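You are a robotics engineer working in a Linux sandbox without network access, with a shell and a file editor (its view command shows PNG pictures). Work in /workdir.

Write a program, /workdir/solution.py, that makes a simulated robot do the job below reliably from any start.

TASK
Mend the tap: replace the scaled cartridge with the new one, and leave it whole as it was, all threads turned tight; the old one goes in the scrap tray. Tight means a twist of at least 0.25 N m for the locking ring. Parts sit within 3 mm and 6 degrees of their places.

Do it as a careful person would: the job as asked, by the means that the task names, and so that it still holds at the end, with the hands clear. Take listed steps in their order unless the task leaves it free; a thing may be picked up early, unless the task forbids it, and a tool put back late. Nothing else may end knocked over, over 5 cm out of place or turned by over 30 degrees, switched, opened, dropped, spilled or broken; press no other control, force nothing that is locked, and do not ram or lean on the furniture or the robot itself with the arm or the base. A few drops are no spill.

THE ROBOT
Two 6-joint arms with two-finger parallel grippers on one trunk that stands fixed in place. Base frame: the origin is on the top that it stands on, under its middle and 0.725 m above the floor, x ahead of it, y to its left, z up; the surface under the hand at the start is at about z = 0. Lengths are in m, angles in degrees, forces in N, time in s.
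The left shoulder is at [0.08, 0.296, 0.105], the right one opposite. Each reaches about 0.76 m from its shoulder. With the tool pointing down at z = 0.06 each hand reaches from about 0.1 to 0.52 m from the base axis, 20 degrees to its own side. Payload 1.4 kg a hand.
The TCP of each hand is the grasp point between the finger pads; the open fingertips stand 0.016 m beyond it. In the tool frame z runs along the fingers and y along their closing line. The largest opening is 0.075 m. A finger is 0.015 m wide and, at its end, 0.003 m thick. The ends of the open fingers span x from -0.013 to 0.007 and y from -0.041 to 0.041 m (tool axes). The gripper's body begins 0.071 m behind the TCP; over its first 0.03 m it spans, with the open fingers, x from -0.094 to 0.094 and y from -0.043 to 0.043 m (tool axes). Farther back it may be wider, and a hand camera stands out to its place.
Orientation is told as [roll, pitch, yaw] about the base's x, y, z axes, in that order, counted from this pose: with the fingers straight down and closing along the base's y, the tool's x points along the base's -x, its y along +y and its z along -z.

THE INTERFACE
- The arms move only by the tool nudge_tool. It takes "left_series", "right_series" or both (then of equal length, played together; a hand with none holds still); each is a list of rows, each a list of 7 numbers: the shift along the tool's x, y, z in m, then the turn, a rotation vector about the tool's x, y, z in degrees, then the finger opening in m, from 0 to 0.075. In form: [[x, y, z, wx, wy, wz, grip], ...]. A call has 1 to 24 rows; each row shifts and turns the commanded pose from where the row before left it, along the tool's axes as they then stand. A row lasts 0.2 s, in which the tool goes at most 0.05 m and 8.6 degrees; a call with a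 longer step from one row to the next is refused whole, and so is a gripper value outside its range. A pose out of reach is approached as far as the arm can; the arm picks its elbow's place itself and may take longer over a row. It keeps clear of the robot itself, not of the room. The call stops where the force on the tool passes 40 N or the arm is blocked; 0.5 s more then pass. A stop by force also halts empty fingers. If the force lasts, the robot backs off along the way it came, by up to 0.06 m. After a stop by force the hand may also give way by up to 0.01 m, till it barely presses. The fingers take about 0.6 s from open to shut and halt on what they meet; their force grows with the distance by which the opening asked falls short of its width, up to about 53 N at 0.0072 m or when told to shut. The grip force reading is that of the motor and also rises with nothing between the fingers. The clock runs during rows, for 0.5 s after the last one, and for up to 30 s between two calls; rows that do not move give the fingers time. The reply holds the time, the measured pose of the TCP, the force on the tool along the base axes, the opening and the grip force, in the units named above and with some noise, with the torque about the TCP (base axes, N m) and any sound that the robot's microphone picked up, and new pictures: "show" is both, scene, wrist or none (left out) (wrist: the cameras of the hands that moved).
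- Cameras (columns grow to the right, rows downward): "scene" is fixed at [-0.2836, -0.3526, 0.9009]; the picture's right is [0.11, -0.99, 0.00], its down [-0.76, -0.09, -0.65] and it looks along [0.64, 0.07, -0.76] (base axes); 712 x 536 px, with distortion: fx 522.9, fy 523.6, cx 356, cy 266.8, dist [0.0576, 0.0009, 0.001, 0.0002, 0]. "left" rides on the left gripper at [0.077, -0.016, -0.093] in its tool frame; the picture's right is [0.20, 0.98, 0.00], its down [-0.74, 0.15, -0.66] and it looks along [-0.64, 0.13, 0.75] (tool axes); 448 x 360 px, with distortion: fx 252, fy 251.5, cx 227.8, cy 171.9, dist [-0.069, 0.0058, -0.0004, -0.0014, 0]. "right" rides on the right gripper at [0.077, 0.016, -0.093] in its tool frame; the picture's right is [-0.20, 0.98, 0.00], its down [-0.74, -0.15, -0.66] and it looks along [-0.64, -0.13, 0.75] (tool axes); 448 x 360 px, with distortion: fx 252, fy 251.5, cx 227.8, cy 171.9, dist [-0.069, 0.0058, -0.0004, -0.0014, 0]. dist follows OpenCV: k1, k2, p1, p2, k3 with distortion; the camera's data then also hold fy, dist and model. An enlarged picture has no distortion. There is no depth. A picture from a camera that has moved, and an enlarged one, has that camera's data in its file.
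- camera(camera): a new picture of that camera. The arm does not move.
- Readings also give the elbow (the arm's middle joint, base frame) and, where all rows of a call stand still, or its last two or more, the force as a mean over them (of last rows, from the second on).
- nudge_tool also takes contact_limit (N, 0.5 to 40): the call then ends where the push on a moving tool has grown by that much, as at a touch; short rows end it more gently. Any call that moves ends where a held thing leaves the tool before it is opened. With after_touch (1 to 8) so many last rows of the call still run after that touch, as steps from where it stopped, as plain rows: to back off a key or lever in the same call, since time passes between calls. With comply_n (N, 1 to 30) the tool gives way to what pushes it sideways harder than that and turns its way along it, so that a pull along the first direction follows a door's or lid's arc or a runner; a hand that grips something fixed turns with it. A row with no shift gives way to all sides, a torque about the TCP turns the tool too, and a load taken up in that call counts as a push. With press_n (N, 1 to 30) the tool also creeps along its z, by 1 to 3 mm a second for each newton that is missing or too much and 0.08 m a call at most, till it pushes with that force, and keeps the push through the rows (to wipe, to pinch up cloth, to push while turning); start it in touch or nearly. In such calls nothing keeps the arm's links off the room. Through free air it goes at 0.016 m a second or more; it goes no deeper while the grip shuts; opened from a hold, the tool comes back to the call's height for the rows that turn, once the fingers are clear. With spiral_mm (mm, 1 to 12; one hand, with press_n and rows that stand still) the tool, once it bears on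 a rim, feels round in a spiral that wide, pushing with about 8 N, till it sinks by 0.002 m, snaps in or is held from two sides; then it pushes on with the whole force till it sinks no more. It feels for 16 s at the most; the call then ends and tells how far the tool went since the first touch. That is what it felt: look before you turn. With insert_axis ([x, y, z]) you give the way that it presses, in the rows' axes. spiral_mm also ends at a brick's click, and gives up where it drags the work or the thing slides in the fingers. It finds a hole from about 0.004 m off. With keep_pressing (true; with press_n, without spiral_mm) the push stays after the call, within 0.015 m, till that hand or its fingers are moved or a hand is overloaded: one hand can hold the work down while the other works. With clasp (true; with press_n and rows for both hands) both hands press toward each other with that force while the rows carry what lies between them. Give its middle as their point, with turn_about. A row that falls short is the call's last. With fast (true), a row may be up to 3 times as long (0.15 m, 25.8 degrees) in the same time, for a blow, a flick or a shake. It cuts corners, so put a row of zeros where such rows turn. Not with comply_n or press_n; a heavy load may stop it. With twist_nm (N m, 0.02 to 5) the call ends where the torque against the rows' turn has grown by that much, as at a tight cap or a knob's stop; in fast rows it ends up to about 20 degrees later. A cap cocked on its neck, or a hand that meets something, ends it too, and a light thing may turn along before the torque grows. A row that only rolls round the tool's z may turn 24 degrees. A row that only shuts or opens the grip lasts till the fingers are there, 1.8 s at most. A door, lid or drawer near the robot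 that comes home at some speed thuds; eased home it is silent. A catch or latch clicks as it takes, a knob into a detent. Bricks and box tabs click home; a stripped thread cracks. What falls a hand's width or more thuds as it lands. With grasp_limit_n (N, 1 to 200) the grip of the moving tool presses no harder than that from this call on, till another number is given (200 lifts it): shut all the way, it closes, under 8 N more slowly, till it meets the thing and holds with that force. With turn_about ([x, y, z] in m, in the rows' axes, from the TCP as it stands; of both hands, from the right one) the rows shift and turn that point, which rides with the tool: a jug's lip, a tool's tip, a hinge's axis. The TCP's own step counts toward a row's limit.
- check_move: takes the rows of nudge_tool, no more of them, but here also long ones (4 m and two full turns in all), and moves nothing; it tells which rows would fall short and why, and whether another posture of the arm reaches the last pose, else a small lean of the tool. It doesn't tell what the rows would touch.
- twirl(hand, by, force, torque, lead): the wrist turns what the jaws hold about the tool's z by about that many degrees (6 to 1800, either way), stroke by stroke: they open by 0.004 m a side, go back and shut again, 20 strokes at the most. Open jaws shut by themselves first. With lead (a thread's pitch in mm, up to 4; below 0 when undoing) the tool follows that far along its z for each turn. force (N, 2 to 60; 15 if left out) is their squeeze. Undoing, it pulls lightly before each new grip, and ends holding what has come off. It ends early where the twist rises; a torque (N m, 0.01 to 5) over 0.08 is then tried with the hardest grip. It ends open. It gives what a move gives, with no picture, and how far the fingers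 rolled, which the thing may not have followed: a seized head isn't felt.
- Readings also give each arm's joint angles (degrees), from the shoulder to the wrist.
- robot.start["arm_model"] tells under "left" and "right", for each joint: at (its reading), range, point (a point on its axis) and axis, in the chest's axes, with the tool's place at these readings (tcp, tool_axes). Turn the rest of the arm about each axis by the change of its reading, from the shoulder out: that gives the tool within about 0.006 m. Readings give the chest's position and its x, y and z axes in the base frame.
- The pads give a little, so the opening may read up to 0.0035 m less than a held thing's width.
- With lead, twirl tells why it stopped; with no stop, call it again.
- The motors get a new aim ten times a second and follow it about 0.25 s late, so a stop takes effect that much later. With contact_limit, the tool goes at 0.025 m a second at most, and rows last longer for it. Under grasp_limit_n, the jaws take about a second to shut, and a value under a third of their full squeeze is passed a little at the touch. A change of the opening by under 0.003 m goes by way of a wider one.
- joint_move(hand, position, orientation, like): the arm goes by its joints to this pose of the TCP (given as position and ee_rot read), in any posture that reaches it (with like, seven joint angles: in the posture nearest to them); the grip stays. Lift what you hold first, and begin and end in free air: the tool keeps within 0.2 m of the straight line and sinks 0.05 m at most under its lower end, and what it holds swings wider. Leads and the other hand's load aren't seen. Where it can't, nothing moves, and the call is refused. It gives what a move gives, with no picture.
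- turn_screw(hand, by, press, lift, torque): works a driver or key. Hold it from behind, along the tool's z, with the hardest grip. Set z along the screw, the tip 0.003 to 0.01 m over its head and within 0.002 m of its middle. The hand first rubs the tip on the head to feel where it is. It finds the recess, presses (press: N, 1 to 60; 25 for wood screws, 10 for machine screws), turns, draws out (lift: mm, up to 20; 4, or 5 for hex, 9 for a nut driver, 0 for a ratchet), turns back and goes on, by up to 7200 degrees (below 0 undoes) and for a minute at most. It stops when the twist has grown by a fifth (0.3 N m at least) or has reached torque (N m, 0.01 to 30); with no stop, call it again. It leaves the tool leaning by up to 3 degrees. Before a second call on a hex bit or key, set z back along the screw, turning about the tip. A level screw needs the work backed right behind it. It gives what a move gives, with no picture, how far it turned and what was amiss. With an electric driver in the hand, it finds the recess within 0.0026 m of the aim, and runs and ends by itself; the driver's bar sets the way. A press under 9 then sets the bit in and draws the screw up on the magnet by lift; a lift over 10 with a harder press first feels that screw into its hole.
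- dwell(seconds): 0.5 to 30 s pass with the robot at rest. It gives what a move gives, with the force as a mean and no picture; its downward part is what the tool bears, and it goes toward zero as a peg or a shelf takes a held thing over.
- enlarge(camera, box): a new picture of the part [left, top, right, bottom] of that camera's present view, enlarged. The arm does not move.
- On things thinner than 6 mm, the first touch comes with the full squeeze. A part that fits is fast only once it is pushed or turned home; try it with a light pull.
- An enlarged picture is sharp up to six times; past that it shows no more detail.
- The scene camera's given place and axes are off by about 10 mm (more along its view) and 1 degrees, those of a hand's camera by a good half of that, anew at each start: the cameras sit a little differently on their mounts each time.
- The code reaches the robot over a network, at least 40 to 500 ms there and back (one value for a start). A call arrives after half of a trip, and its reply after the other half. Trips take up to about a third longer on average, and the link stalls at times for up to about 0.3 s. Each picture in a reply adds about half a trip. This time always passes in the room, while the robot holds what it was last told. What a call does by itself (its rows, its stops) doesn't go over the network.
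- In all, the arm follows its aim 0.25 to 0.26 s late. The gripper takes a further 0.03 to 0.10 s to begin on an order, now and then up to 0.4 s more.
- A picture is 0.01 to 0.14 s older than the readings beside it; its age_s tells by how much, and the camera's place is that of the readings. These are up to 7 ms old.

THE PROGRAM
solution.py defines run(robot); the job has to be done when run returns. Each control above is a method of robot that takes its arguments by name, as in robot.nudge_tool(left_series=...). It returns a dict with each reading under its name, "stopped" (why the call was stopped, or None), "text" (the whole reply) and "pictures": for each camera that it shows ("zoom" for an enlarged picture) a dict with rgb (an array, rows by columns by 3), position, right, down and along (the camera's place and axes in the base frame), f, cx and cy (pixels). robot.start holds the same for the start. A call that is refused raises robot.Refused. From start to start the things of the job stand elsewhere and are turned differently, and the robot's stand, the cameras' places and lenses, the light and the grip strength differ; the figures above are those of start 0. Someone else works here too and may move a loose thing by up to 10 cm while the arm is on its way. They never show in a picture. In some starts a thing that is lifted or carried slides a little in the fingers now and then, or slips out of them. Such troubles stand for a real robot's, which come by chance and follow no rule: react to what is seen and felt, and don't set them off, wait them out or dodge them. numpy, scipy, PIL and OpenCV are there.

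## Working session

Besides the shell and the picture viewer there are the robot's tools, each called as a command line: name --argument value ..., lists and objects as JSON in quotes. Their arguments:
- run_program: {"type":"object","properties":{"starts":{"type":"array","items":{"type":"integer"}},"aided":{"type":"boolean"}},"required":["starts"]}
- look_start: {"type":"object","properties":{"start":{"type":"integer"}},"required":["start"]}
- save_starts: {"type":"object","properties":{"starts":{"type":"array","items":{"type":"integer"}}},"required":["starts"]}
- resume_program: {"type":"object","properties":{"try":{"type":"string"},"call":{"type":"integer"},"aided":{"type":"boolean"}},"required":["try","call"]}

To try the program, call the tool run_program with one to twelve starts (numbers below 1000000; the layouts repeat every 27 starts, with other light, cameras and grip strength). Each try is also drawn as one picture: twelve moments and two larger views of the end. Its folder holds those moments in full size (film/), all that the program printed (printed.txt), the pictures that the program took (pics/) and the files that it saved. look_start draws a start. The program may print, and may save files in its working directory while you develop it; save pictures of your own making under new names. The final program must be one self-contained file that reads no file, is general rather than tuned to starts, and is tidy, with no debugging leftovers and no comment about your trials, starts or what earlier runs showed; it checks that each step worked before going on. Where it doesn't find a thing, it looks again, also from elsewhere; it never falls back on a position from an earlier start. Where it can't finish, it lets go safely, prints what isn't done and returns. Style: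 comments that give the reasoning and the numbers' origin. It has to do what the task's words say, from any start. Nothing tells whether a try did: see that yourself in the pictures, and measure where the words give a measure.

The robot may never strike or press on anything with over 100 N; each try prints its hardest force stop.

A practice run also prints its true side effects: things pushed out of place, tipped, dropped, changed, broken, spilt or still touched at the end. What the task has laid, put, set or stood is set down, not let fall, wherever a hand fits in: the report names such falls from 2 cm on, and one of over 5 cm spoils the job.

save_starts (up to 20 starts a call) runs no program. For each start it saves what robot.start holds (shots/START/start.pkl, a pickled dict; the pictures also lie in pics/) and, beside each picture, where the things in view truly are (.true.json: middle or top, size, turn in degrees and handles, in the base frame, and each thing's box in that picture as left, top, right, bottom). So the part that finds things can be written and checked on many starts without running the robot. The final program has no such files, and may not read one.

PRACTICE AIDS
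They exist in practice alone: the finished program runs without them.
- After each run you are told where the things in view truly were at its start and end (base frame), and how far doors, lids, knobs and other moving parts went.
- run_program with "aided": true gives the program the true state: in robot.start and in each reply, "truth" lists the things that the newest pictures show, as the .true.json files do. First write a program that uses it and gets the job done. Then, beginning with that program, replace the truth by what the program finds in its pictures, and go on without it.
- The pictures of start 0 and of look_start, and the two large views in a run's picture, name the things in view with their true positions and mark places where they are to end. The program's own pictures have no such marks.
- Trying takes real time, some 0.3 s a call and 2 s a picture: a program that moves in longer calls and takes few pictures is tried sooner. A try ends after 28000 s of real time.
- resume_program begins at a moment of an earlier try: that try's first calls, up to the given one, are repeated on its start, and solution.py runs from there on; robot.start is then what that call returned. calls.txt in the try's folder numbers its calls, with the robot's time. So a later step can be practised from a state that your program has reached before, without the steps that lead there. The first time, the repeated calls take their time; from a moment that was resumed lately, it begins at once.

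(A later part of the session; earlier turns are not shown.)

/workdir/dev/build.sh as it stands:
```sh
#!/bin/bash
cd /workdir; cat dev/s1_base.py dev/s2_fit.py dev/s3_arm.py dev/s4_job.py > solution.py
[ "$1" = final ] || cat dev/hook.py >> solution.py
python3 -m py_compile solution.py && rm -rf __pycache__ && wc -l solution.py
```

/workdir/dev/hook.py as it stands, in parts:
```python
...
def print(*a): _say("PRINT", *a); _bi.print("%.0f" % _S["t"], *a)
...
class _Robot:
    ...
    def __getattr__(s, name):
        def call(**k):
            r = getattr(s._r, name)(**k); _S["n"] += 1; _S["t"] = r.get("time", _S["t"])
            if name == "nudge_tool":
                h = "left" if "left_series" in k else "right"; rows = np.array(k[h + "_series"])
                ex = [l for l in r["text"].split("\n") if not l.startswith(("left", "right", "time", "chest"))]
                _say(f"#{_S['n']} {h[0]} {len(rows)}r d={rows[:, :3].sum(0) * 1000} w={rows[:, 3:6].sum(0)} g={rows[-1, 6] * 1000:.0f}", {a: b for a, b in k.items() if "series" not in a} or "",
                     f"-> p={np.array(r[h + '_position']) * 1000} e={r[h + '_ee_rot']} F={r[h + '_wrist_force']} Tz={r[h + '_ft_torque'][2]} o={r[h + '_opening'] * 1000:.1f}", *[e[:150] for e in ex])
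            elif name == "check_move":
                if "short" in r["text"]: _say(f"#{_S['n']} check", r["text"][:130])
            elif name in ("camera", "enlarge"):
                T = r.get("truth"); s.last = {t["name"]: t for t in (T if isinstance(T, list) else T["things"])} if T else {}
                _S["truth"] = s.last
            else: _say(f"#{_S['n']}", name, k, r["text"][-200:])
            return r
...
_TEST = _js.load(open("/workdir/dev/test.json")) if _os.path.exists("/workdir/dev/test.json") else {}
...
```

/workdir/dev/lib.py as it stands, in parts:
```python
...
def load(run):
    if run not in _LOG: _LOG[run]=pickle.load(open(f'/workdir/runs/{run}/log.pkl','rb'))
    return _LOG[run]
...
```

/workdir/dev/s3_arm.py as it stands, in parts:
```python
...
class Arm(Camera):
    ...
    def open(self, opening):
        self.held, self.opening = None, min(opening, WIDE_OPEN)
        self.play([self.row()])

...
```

```bash
cd /workdir; cat dev/test.off; cp dev/test.off dev/test.json; python3 - <<'E'
s=open("dev/hook.py").read()
s=s.replace('''            r = getattr(s._r, name)(**k); _S["n"] += 1;''','''            if _S["t"] > _TEST.get("cap", 2200): raise RuntimeError("time cap")
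            r = getattr(s._r, name)(**k); _S["n"] += 1;''')
open("dev/hook.py","w").write(s)
E
dev/build.sh; python3 dev/u10.py 2>&1 | tail -5
```

```text
{"drop":["handle","cover dome","locking ring","scaled cartridge","new cartridge"],"p":0.6,"natural":0.4}
1885 solution.py
locking ring 180 0 [-11.8 244.6  22.8  44.1  -1.6  -2.9] sw 140 False 11 [-30.3 224.8  28.4   2.5 -39.5  87.4] tilt 100 low 13
new cartridge 0 0 [-11.9 243.5  42.2   4.2   0.7  -3.2] sw 0 False 20 [-32.4 223.1  42.2   4.2   0.7   0. ] tilt 0 low 27
new cartridge 90 0 [-11.5 250.8  22.7 -25.3  -5.2  10.3] sw -60 False 12 [-30.8 224.6  21.2   3.3 -29.4  88.2] tilt 90 low 6
new cartridge 90 1 [-10.5 242.3  21.2  23.9 -34.9 -58.3] sw 50 False 19 [-32.7 226.   28.1 -26.9  27.4 -36.6] tilt 10 low 13
new cartridge 90 2 [-12.8 240.5  21.7  36.   26.5  34.9] sw 50 False 19 [-32.7 226.   28.1 -26.9  27.4 -36.6] tilt 10 low 13
```

run_program --starts '[162,163,164,165,166,172,173,174,178,182,184,186]' --aided true

```text
start 162: the program ran to its end; ended at 274 s after 170 calls; force stops 0; side effects: none; picture: runs/020_start162/film.png
truly, at the start (base frame, m): new cartridge middle [0.151, 0.062, 0.033], turned -75.0 degrees; cover dome middle [0.301, -0.124, 0.07], turned -45.0 degrees; tap handle middle [0.281, -0.144, 0.103], turned -45.0 degrees; scrap tray top [0.433, -0.524, 0.004], turned -76.0 degrees; scrap tray middle [0.433, -0.524, 0.011], turned -76.0 degrees; leaflet middle [0.557, 0.132, 0.133], turned -34.0 degrees
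truly, at the end (base frame, m): new cartridge middle [0.151, 0.062, 0.033], turned -75.0 degrees; locking ring middle [0.301, -0.124, 0.069], turned -45.0 degrees; cover dome middle [0.251, -0.484, 0.029], turned -47.0 degrees; tap handle middle [0.319, -0.28, 0.013], turned -71.0 degrees; scaled cartridge middle [0.301, -0.124, 0.075], turned -45.0 degrees; scrap tray top [0.433, -0.524, 0.004], turned -76.0 degrees; leaflet middle [0.557, 0.132, 0.133], turned -34.0 degrees; scrap tray middle [0.433, -0.524, 0.011], turned -76.0 degrees
94 TEST tilted drop cover dome 0 59 0.096
97 Trouble: test drop cover dome.
173 Trouble: the cover dome is not where it was.
196 Trouble: the cover dome is not where it was.
218 Trouble: the cover dome is not where it was.
242 Trouble: the cover dome is not where it was.
264 Trouble: the cover dome is not where it was.
274 Not done: strip the cover dome.
274 Not done: strip the locking ring.
274 Not done: scrap the scaled cartridge.
274 Not done: refit the new cartridge.
274 Not done: refit the locking ring.
274 Not done: refit the cover dome.
274 Not done: refit the handle.

start 163: the program ran to its end; ended at 2204 s after 950 calls; force stops 0; side effects: none; picture: runs/020_start163/film.png
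truly, at the start (base frame, m): new cartridge middle [0.366, -0.091, 0.033], turned 138.0 degrees; cover dome middle [0.265, -0.159, 0.07], turned -45.0 degrees; tap handle middle [0.245, -0.179, 0.103], turned -45.0 degrees; scrap tray top [0.46, -0.586, 0.004], turned -23.0 degrees; scrap tray middle [0.46, -0.586, 0.011], turned -23.0 degrees; leaflet middle [0.584, 0.014, 0.133], turned -41.0 degrees
truly, at the end (base frame, m): new cartridge middle [0.366, -0.091, 0.033], turned 138.0 degrees; locking ring middle [0.268, -0.167, 0.09], turned -135.0 degrees; cover dome middle [0.29, -0.447, 0.018], turned -107.0 degrees; tap handle middle [0.303, -0.325, 0.013], turned -79.0 degrees; scaled cartridge middle [0.265, -0.158, 0.075], turned -47.0 degrees; scrap tray top [0.46, -0.586, 0.004], turned -23.0 degrees; scrap tray middle [0.46, -0.586, 0.011], turned -23.0 degrees
222 TEST natural drop locking ring 6 9
226 Trouble: the locking ring slipped.
727 Trouble: the locking ring was not found.
1232 Trouble: the locking ring was not found.
1718 Trouble: the locking ring was not found.
t = f(self, *a, **k)
               ~^^^^^^^^^^^^^^^
  File "solution.py", line 1116, in lookout
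    arm.travel(pose)
    ~~~~~~~~~~^^^^^^
  File "solution.py", line 1000, in travel
    self.move(self.route(self.pose, goal) or [goal])
    ~~~~~~~~~^^^^^^^^^^^^^^^^^^^^^^^^^^^^^^^^^^^^^^^
  File "solution.py", line 982, in move
    return self.play(self.rows(poses, step, 8.5), **options)
           ~~~~~~~~~^^^^^^^^^^^^^^^^^^^^^^^^^^^^^^^^^^^^^^^^
  File "solution.py", line 969, in play
    self.reply = self.robot.nudge_tool(**{self.name + "_series": rows[first:first + 24]}, **options)
                 ~~~~~~~~~~~~~~~~~~~~~^^^^^^^^^^^^^^^^^^^^^^^^^^^^^^^^^^^^^^^^^^^^^^^^^^^^^^^^^^^^^^
  File "solution.py", line 1783, in call
    if _S["t"] > _TEST.get("cap", 2200): raise RuntimeError("time cap")
                                         ^^^^^^^^^^^^^^^^^^^^^^^^^^^^^^
RuntimeError: time cap

start 164: the program ran to its end; ended at 2222 s after 1139 calls; force stops 0; side effects: none; picture: runs/020_start164/film.png
truly, at the start (base frame, m): new cartridge middle [0.382, 0.277, 0.033], turned -86.0 degrees; cover dome middle [0.275, -0.15, 0.07], turned -90.0 degrees; tap handle middle [0.247, -0.15, 0.103], turned -90.0 degrees; scrap tray top [0.076, -0.554, 0.004], turned -135.0 degrees; leaflet middle [0.654, -0.263, 0.133], turned -80.0 degrees; scrap tray middle [0.076, -0.554, 0.011], turned -135.0 degrees
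truly, at the end (base frame, m): locking ring middle [0.031, -0.451, 0.013], turned 66.0 degrees; cover dome middle [0.296, -0.418, 0.018], turned -105.0 degrees; tap handle middle [0.309, -0.288, 0.013], turned -118.0 degrees; scaled cartridge middle [0.275, -0.149, 0.075], turned -89.0 degrees; scrap tray top [0.072, -0.567, 0.004], turned -131.0 degrees; scrap tray middle [0.072, -0.567, 0.011], turned -131.0 degrees; leaflet middle [0.654, -0.263, 0.133], turned -80.0 degrees
104 TEST natural drop handle 4 7
109 Trouble: the handle slipped.
solution.py:1776: UserWarning: Gimbal lock detected. Setting third angle to zero since it is not possible to uniquely determine all angles.
  if isinstance(x, (list, tuple)): return "(" + ",".join(_show(i) for i in x[:4]) + ")"
282 TEST tilted drop cover dome 0 57 0.109
286 Trouble: test drop cover dome.
434 TEST natural drop locking ring 5 8
439 Trouble: the locking ring slipped.
872 Trouble: the locking ring was not found.
1305 Trouble: the locking ring was not found.
1720 Trouble: the locking ring was not found.
2145 Trouble: the locking ring was not found.
                                                    ~~~~~~~~~~~~~~~^^^^^^^^^^^
  File "solution.py", line 1109, in look_round
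    self.look(camera)
    ~~~~~~~~~^^^^^^^^
  File "solution.py", line 1090, in look
    view = camera.look()
  File "solution.py", line 769, in look
    self.wide = self.shoot()
                ~~~~~~~~~~^^
  File "solution.py", line 1825, in g
    v = f(self, box)
  File "solution.py", line 830, in shoot
    view = super().shoot(box)
  File "solution.py", line 1825, in g
    v = f(self, box)
  File "solution.py", line 764, in shoot
    return View(self.robot.camera(camera=self.name)["pictures"][self.name])
                ~~~~~~~~~~~~~~~~~^^^^^^^^^^^^^^^^^^
  File "solution.py", line 1783, in call
    if _S["t"] > _TEST.get("cap", 2200): raise RuntimeError("time cap")
                                         ^^^^^^^^^^^^^^^^^^^^^^^^^^^^^^
RuntimeError: time cap

start 165: the program ran to its end; ended at 2241 s after 383 calls; force stops 0; side effects: mx handle on the floor; picture: runs/020_start165/film.png
truly, at the start (base frame, m): new cartridge middle [0.15, -0.194, 0.033], turned -129.0 degrees; cover dome middle [0.075, -0.1, 0.07], turned 90.0 degrees; tap handle middle [0.103, -0.1, 0.103], turned 90.0 degrees; scrap tray top [0.274, 0.252, 0.004], turned 93.0 degrees; scrap tray middle [0.274, 0.252, 0.011], turned 93.0 degrees
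truly, at the end (base frame, m): new cartridge middle [0.15, -0.194, 0.033], turned -129.0 degrees; locking ring middle [0.075, -0.1, 0.069], turned 90.0 degrees; cover dome middle [0.075, -0.1, 0.07], turned 90.0 degrees; scaled cartridge middle [0.075, -0.1, 0.075], turned 90.0 degrees; scrap tray top [0.274, 0.252, 0.004], turned 93.0 degrees; scrap tray middle [0.274, 0.252, 0.011], turned 93.0 degrees; leaflet middle [-0.219, -0.032, 0.133], turned 101.0 degrees
51 TEST tilted drop handle 90 73 0.093
55 Trouble: test drop handle.
out = f(self, *a, **k)
               ~^^^^^^^^^^^^^^^
  File "solution.py", line 1133, in hover
    arm.travel(pose)
    ~~~~~~~~~~^^^^^^
  File "solution.py", line 1000, in travel
    self.move(self.route(self.pose, goal) or [goal])
    ~~~~~~~~~^^^^^^^^^^^^^^^^^^^^^^^^^^^^^^^^^^^^^^^
  File "solution.py", line 982, in move
    return self.play(self.rows(poses, step, 8.5), **options)
           ~~~~~~~~~^^^^^^^^^^^^^^^^^^^^^^^^^^^^^^^^^^^^^^^^
  File "solution.py", line 969, in play
    self.reply = self.robot.nudge_tool(**{self.name + "_series": rows[first:first + 24]}, **options)
                 ~~~~~~~~~~~~~~~~~~~~~^^^^^^^^^^^^^^^^^^^^^^^^^^^^^^^^^^^^^^^^^^^^^^^^^^^^^^^^^^^^^^
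  File "solution.py", line 1783, in call
    if _S["t"] > _TEST.get("cap", 2200): raise RuntimeError("time cap")
                                         ^^^^^^^^^^^^^^^^^^^^^^^^^^^^^^
RuntimeError: time cap

start 166: the program ran to its end; ended at 414 s after 192 calls; force stops 0; side effects: none; picture: runs/020_start166/film.png
truly, at the start (base frame, m): new cartridge middle [0.103, -0.064, 0.033], turned 162.0 degrees; cover dome middle [0.371, -0.194, 0.07], turned -45.0 degrees; tap handle middle [0.351, -0.214, 0.103], turned -45.0 degrees; scrap tray top [0.553, -0.442, 0.004], turned -63.0 degrees; scrap tray middle [0.553, -0.442, 0.011], turned -63.0 degrees; leaflet middle [0.614, 0.06, 0.133], turned -49.0 degrees
truly, at the end (base frame, m): new cartridge middle [0.103, -0.064, 0.033], turned 162.0 degrees; cover dome middle [0.371, -0.194, 0.07], turned -45.0 degrees; tap handle middle [0.288, -0.356, 0.018], turned 162.0 degrees; scaled cartridge middle [0.371, -0.194, 0.075], turned -45.0 degrees; scrap tray top [0.553, -0.442, 0.004], turned -63.0 degrees; leaflet middle [0.614, 0.06, 0.133], turned -49.0 degrees; scrap tray middle [0.553, -0.442, 0.011], turned -63.0 degrees
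44 TEST natural drop handle 5 8
49 Trouble: the handle slipped.
solution.py:1776: UserWarning: Gimbal lock detected. Setting third angle to zero since it is not possible to uniquely determine all angles.
  if isinstance(x, (list, tuple)): return "(" + ",".join(_show(i) for i in x[:4]) + ")"
251 Trouble: something keeps the hand from the handle.
solution.py:1807: UserWarning: Gimbal lock detected. Setting third angle to zero since it is not possible to uniquely determine all angles.
  if out is not None and not isinstance(out, View): _say("=", _show(out))
solution.py:1804: UserWarning: Gimbal lock detected. Setting third angle to zero since it is not possible to uniquely determine all angles.
  _say(name.upper(), *map(_show, a)); _S["depth"] += 1; _S.setdefault("stack", []).append(name)
302 Trouble: something keeps the hand from the handle.
329 Trouble: the handle is not where it was.
354 Trouble: something keeps the hand from the handle.
380 Trouble: something keeps the hand from the handle.
407 Trouble: something keeps the hand from the handle.
414 Not done: strip the handle.
414 Not done: strip the cover dome.
414 Not done: strip the locking ring.
414 Not done: scrap the scaled cartridge.
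414 Not done: refit the new cartridge.
414 Not done: refit the locking ring.
414 Not done: refit the cover dome.
414 Not done: refit the handle.

start 172: the program ran to its end; ended at 2237 s after 470 calls; force stops 0; side effects: none; picture: runs/020_start172/film.png
truly, at the start (base frame, m): new cartridge middle [0.148, 0.094, 0.033], turned -110.0 degrees; cover dome middle [0.275, 0.15, 0.07], turned -90.0 degrees; tap handle middle [0.247, 0.15, 0.103], turned -90.0 degrees; scrap tray middle [0.229, -0.287, 0.011], turned -64.0 degrees; leaflet middle [0.614, 0.039, 0.133], turned -100.0 degrees
truly, at the end (base frame, m): new cartridge middle [0.148, 0.094, 0.033], turned -110.0 degrees; cover dome middle [0.275, 0.15, 0.07], turned -90.0 degrees; tap handle middle [0.277, 0.097, 0.021], turned -22.0 degrees; scaled cartridge middle [0.275, 0.15, 0.075], turned -90.0 degrees; scrap tray top [0.229, -0.287, 0.004], turned -64.0 degrees; scrap tray middle [0.229, -0.287, 0.011], turned -64.0 degrees; leaflet middle [0.614, 0.039, 0.133], turned -100.0 degrees
49 TEST natural drop handle 1 4
52 Trouble: the handle slipped.
631 Trouble: the left hand cannot see the handle.
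1207 Trouble: the left hand cannot see the handle.
1732 Trouble: the left hand cannot see the handle.
tion.py", line 1805, in g
    try: out = f(self, *a, **k)
               ~^^^^^^^^^^^^^^^
  File "solution.py", line 1139, in hover
    self.look(arm)
    ~~~~~~~~~^^^^^
  File "solution.py", line 1090, in look
    view = camera.look()
  File "solution.py", line 769, in look
    self.wide = self.shoot()
                ~~~~~~~~~~^^
  File "solution.py", line 1825, in g
    v = f(self, box)
  File "solution.py", line 830, in shoot
    view = super().shoot(box)
  File "solution.py", line 1825, in g
    v = f(self, box)
  File "solution.py", line 764, in shoot
    return View(self.robot.camera(camera=self.name)["pictures"][self.name])
                ~~~~~~~~~~~~~~~~~^^^^^^^^^^^^^^^^^^
  File "solution.py", line 1783, in call
    if _S["t"] > _TEST.get("cap", 2200): raise RuntimeError("time cap")
                                         ^^^^^^^^^^^^^^^^^^^^^^^^^^^^^^
RuntimeError: time cap

start 173: the program ran to its end; ended at 1203 s after 683 calls; force stops 0; side effects: none; picture: runs/020_start173/film.png
truly, at the start (base frame, m): new cartridge middle [0.019, -0.114, 0.033], turned 5.0 degrees; cover dome middle [0.125, -0.15, 0.07], turned 90.0 degrees; tap handle middle [0.153, -0.15, 0.103], turned 90.0 degrees; scrap tray top [0.308, 0.235, 0.004], turned 117.0 degrees; scrap tray middle [0.308, 0.235, 0.011], turned 117.0 degrees
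truly, at the end (base frame, m): new cartridge middle [0.019, -0.114, 0.033], turned 5.0 degrees; locking ring middle [0.125, -0.15, 0.069], turned 90.0 degrees; cover dome middle [0.225, -0.204, 0.029], turned 74.0 degrees; tap handle middle [0.28, -0.197, 0.013], turned -78.0 degrees; scaled cartridge middle [0.125, -0.15, 0.075], turned 90.0 degrees; scrap tray top [0.308, 0.235, 0.004], turned 117.0 degrees; scrap tray middle [0.308, 0.235, 0.011], turned 117.0 degrees
54 TEST tilted drop handle 90 77 0.092
58 Trouble: test drop handle.
155 TEST natural drop cover dome 7 10
159 Trouble: the cover dome slipped.
411 Trouble: the right hand cannot see the cover dome.
618 Trouble: the right hand cannot see the cover dome.
808 Trouble: the right hand cannot see the cover dome.
1006 Trouble: the right hand cannot see the cover dome.
1185 Trouble: the right hand cannot see the cover dome.
1203 Not done: strip the cover dome.
1203 Not done: strip the locking ring.
1203 Not done: scrap the scaled cartridge.
1203 Not done: refit the new cartridge.
1203 Not done: refit the locking ring.
1203 Not done: refit the cover dome.
1203 Not done: refit the handle.

start 174: the program ran to its end; ended at 350 s after 254 calls; force stops 0; side effects: none; picture: runs/020_start174/film.png
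truly, at the start (base frame, m): new cartridge middle [0.137, 0.023, 0.033], turned -75.0 degrees; cover dome middle [0.124, 0.159, 0.07], turned 45.0 degrees; tap handle middle [0.144, 0.139, 0.103], turned 45.0 degrees; scrap tray top [0.561, 0.315, 0.004], turned 72.0 degrees; scrap tray middle [0.561, 0.315, 0.011], turned 72.0 degrees
truly, at the end (base frame, m): new cartridge middle [0.137, 0.023, 0.033], turned -75.0 degrees; cover dome middle [0.124, 0.159, 0.07], turned 45.0 degrees; tap handle middle [0.362, 0.341, 0.013], turned 98.0 degrees; scaled cartridge middle [0.124, 0.159, 0.075], turned 45.0 degrees; scrap tray top [0.561, 0.315, 0.004], turned 72.0 degrees; leaflet middle [-0.059, 0.487, 0.133], turned 29.0 degrees; scrap tray middle [0.561, 0.315, 0.011], turned 72.0 degrees
47 TEST tilted drop handle -90 72 0.092
50 Trouble: test drop handle.
solution.py:1776: UserWarning: Gimbal lock detected. Setting third angle to zero since it is not possible to uniquely determine all angles.
  if isinstance(x, (list, tuple)): return "(" + ",".join(_show(i) for i in x[:4]) + ")"
203 Trouble: the handle slipped.
260 Trouble: found nothing to set the handle on.
276 Trouble: found nothing to set the handle on.
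292 Trouble: found nothing to set the handle on.
310 Trouble: found nothing to set the handle on.
327 Trouble: found nothing to set the handle on.
340 Trouble: found nothing to set the handle on.
350 Not done: strip the handle.
350 Not done: strip the cover dome.
350 Not done: strip the locking ring.
350 Not done: scrap the scaled cartridge.
350 Not done: refit the new cartridge.
350 Not done: refit the locking ring.
350 Not done: refit the cover dome.
350 Not done: refit the handle.

start 178: the program ran to its end; ended at 679 s after 509 calls; force stops 0; side effects: none; picture: runs/020_start178/film.png
truly, at the start (base frame, m): new cartridge middle [0.092, 0.04, 0.033], turned 117.0 degrees; cover dome middle [0.23, -0.194, 0.07], turned -45.0 degrees; tap handle middle [0.21, -0.214, 0.103], turned -45.0 degrees; scrap tray top [0.372, -0.45, 0.004], turned -74.0 degrees; scrap tray middle [0.372, -0.45, 0.011], turned -74.0 degrees; leaflet middle [0.372, 0.071, 0.133], turned -42.0 degrees
truly, at the end (base frame, m): cover dome middle [0.23, -0.194, 0.07], turned -40.0 degrees; tap handle middle [0.21, -0.214, 0.103], turned -45.0 degrees; scaled cartridge middle [0.375, -0.453, 0.037], turned -104.0 degrees; scrap tray top [0.374, -0.451, 0.004], turned -74.0 degrees; leaflet middle [0.372, 0.071, 0.133], turned -42.0 degrees; scrap tray middle [0.374, -0.451, 0.011], turned -74.0 degrees
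260 TEST natural drop scaled cartridge 10 13
265 Trouble: the scaled cartridge slipped.
339 TEST natural drop new cartridge 8 11
344 Trouble: the new cartridge slipped.
632 Trouble: the handle does not sit in its place.
679 The tap is mended.

start 182: the program ran to its end; ended at 1126 s after 625 calls; force stops 0; side effects: none; picture: runs/020_start182/film.png
truly, at the start (base frame, m): new cartridge middle [0.363, -0.13, 0.033], turned -149.0 degrees; cover dome middle [0.225, -0.2, 0.07], turned -90.0 degrees; tap handle middle [0.197, -0.2, 0.103], turned -90.0 degrees; scrap tray top [0.092, -0.515, 0.004], turned -87.0 degrees; leaflet middle [0.539, -0.13, 0.133], turned -92.0 degrees; scrap tray middle [0.092, -0.515, 0.011], turned -87.0 degrees
truly, at the end (base frame, m): cover dome middle [0.225, -0.2, 0.07], turned -78.0 degrees; tap handle middle [0.197, -0.2, 0.103], turned -90.0 degrees; scrap tray middle [0.092, -0.515, 0.011], turned -87.0 degrees; leaflet middle [0.539, -0.13, 0.133], turned -92.0 degrees
256 TEST tilted drop locking ring 0 73 0.089
261 Trouble: test drop locking ring.
416 Trouble: the locking ring is not where it was.
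577 TEST tilted drop new cartridge 0 73 0.085
582 Trouble: test drop new cartridge.
1125 The tap is mended.

start 184: the program ran to its end; ended at 487 s after 325 calls; force stops 0; side effects: none; picture: runs/020_start184/film.png
truly, at the start (base frame, m): new cartridge middle [0.221, -0.098, 0.033], turned 18.0 degrees; cover dome middle [0.371, -0.194, 0.07], turned -45.0 degrees; tap handle middle [0.351, -0.214, 0.103], turned -45.0 degrees; leaflet middle [0.525, 0.092, 0.133], turned -63.0 degrees; scrap tray middle [0.595, -0.596, 0.011], turned -46.0 degrees
truly, at the end (base frame, m): new cartridge middle [0.221, -0.098, 0.033], turned 18.0 degrees; locking ring middle [0.306, -0.497, 0.025], turned 138.0 degrees; cover dome middle [0.308, -0.038, 0.018], turned -17.0 degrees; tap handle middle [0.371, -0.403, 0.013], turned 56.0 degrees; scaled cartridge middle [0.37, -0.194, 0.075], turned -45.0 degrees; leaflet middle [0.525, 0.092, 0.133], turned -63.0 degrees
55 TEST tilted drop handle -90 64 0.096
58 Trouble: test drop handle.
solution.py:1776: UserWarning: Gimbal lock detected. Setting third angle to zero since it is not possible to uniquely determine all angles.
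  if isinstance(x, (list, tuple)): return "(" + ",".join(_show(i) for i in x[:4]) + ")"
326 TEST tilted drop locking ring 0 71 0.097
330 Trouble: test drop locking ring.
394 Trouble: the locking ring is not where it was.
414 Trouble: the locking ring is not where it was.
436 Trouble: the locking ring is not where it was.
456 Trouble: the locking ring is not where it was.
477 Trouble: the locking ring is not where it was.
487 Not done: strip the locking ring.
487 Not done: scrap the scaled cartridge.
487 Not done: refit the new cartridge.
487 Not done: refit the locking ring.
487 Not done: refit the cover dome.
487 Not done: refit the handle.

start 186: the program ran to its end; ended at 1132 s after 701 calls; force stops 0; side effects: none; picture: runs/020_start186/film.png
truly, at the start (base frame, m): new cartridge middle [0.238, 0.249, 0.033], turned -137.0 degrees; cover dome middle [0.275, -0.05, 0.07], turned -90.0 degrees; tap handle middle [0.247, -0.05, 0.103], turned -90.0 degrees; leaflet middle [0.621, -0.159, 0.133], turned -72.0 degrees; scrap tray middle [0.196, -0.443, 0.011], turned -65.0 degrees
truly, at the end (base frame, m): new cartridge middle [0.275, -0.05, 0.075], turned -2.0 degrees; locking ring middle [0.275, -0.05, 0.069], turned 18.0 degrees; cover dome middle [0.275, -0.05, 0.07], turned -93.0 degrees; tap handle middle [0.247, -0.05, 0.103], turned -90.0 degrees; scaled cartridge middle [0.187, -0.43, 0.037], turned 177.0 degrees; scrap tray top [0.196, -0.443, 0.004], turned -65.0 degrees; scrap tray middle [0.196, -0.443, 0.011], turned -65.0 degrees; leaflet middle [0.621, -0.159, 0.133], turned -72.0 degrees
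349 TEST tilted drop locking ring 0 74 0.095
353 Trouble: test drop locking ring.
375 Trouble: the locking ring is not where it was.
506 Trouble: the locking ring is not where it was.
630 TEST tilted drop new cartridge 0 77 0.095
634 Trouble: test drop new cartridge.
773 Trouble: the new cartridge is not where it was.
1132 The tap is mended.
```

```bash
cd /workdir; cat > dev/sk.py <<'E'
# sk.py RUN t0 t1 "part name" : fits of a part with the truth
import sys, pickle, numpy as np
D=pickle.load(open(f"/workdir/runs/{sys.argv[1]}/log.pkl","rb")); V=D["views"]; a,b=float(sys.argv[2]),float(sys.argv[3]); name=sys.argv[4]
key={"tap handle":"handle","cover dome":"dome","locking ring":"ring","new cartridge":"new","scaled cartridge":"old"}[name]; lo=float(sys.argv[5]) if len(sys.argv)>5 else 0
F={}
for f in D["fits"]:
    if f["name"].startswith(key): F.setdefault(f["v"],[]).append(f)
for i,v in enumerate(V):
    if a<=v["t"]<=b and i in F and max(f["share"] for f in F[i])>=lo:
        t=(v["truth"] or {}).get(name); s=""
        for f in F[i]:
            z=f["pose"][:3,2]; s+="| %.2f/%d t%.0f h%.0f %s"%(f["share"],f["count"],np.degrees(np.arccos(np.clip(z[2],-1,1))),np.degrees(np.arctan2(z[1],z[0])),(f["pose"][:3,3]*1000).round().astype(int))
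        print(i,"%.0f"%v["t"],v["cam"][0],v["where"][-1], t and ((np.array(t["centre"])*1000).astype(int).tolist(),t["tilt"]),s)
E
python3 dev/sk.py 020_start162 97 200 "cover dome" 0.3; python3 dev/sk.py 020_start184 330 420 "locking ring" 0.3;  python3 dev/sk.py 020_start186 353 380 "locking ring" 0.3
```

```text
28 114 r see_loose ([282, -444, 18], 180) | 0.47/55 t3 h141 [ 288 -471    5]| 0.74/125 t174 h-59 [ 283 -465   44]
29 122 r track_loose ([282, -444, 18], 180) | 0.67/96 t175 h-61 [ 277 -455   51]
30 124 r track_loose ([282, -444, 18], 180) | 0.81/116 t175 h-59 [ 277 -455   53]
31 126 r track_loose ([282, -444, 18], 180) | 0.79/105 t175 h-55 [ 276 -453   52]
32 128 r track_loose ([282, -444, 18], 180) | 0.76/97 t175 h-59 [ 274 -450   52]
33 131 r track_loose ([282, -444, 18], 180) | 0.77/95 t175 h-55 [ 274 -451   52]
34 135 r track_held ([282, -440, 39], 179) | 0.81/79 t176 h-59 [ 274 -449   73]| 0.77/76 t176 h-58 [ 275 -449   73]
36 142 r track_held ([251, -473, 154], 142) | 0.81/83 t138 h-125 [ 254 -478  176]| 0.80/86 t137 h-126 [ 259 -474  170]
37 146 r track_held ([249, -487, 62], 100) | 0.82/83 t98 h-135 [ 258 -480   67]| 0.90/92 t97 h-136 [ 258 -481   66]
39 159 r see_loose ([251, -484, 29], 90) | 0.26/30 t4 h119 [ 276 -537   -7]| 0.65/47 t87 h-137 [ 260 -499   39]
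41 164 r see_loose ([251, -484, 29], 90) | 0.24/27 t4 h116 [ 264 -510    8]| 0.59/86 t90 h-135 [ 273 -489   39]
42 173 r track_loose ([251, -484, 29], 90) | 0.39/22 t90 h-136 [ 262 -504   43]
44 182 r see_loose ([251, -484, 29], 90) | 0.31/36 t5 h95 [ 253 -533   -1]| 0.60/87 t86 h-137 [ 261 -498   38]
46 186 r see_loose ([251, -484, 29], 90) | 0.28/32 t5 h125 [ 269 -524  -10]| 0.55/81 t89 h-135 [ 273 -489   37]
47 196 r track_loose ([251, -484, 29], 90) | 0.31/22 t90 h-134 [ 263 -503   33]
67 342 r see_loose ([270, -481, 13], 180) | 0.61/87 t5 h7 [ 254 -472    0]| 0.78/132 t175 h-171 [ 256 -471   26]
68 351 r track_loose ([270, -481, 13], 180) | 0.85/122 t175 h-175 [ 265 -472   18]
69 352 r track_loose ([270, -481, 13], 180) | 0.67/97 t175 h-175 [ 269 -476   17]
70 354 r track_loose ([270, -481, 13], 180) | 0.65/94 t175 h180 [ 268 -473   19]
71 356 r track_loose ([270, -481, 13], 180) | 0.69/95 t174 h-180 [ 272 -478   18]
72 358 r track_loose ([270, -481, 13], 180) | 0.69/96 t174 h-176 [ 271 -474   19]
73 361 r track_held ([267, -481, 33], 179) | 0.72/68 t173 h-179 [ 269 -476   40]| 0.72/68 t173 h-178 [ 269 -476   40]
75 367 r track_held ([303, -506, 168], 143) | 0.80/75 t140 h-117 [ 308 -492  176]| 0.81/76 t140 h-117 [ 308 -492  176]
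76 370 r track_held ([300, -504, 49], 108) | 0.66/63 t103 h-130 [ 315 -491   61]| 0.78/77 t101 h-130 [ 314 -491   60]
78 381 r see_loose ([306, -497, 25], 90) | 0.22/32 t3 h-25 [ 292 -502   -9]| 0.81/58 t86 h-131 [ 304 -481   12]
80 385 r see_loose ([306, -497, 25], 90) | 0.25/36 t4 h-8 [ 298 -523  -14]| 0.59/86 t86 h-130 [ 307 -496   21]
83 402 r see_loose ([306, -497, 25], 90) | 0.20/29 t3 h-40 [ 290 -496   -7]| 0.79/57 t93 h50 [ 287 -498   14]
85 406 r see_loose ([306, -497, 25], 90) | 0.23/33 t4 h8 [ 299 -522  -14]| 0.56/82 t86 h-131 [ 307 -496   20]
90 366 r see_loose ([406, -143, 13], 180) | 0.51/74 t2 h-150 [ 415 -130    6]| 0.69/115 t175 h27 [ 411 -132   36]
```

```bash
cd /workdir; wc -l dev/s*.py dev/hook.py; cat dev/test.json
```

```text
  237 dev/s1_base.py
  508 dev/s2_fit.py
  295 dev/s3_arm.py
  722 dev/s4_job.py
   13 dev/sk.py
   12 dev/snap.py
  123 dev/hook.py
 1910 total
{"drop":["handle","cover dome","locking ring","scaled cartridge","new cartridge"],"p":0.6,"natural":0.4}
```

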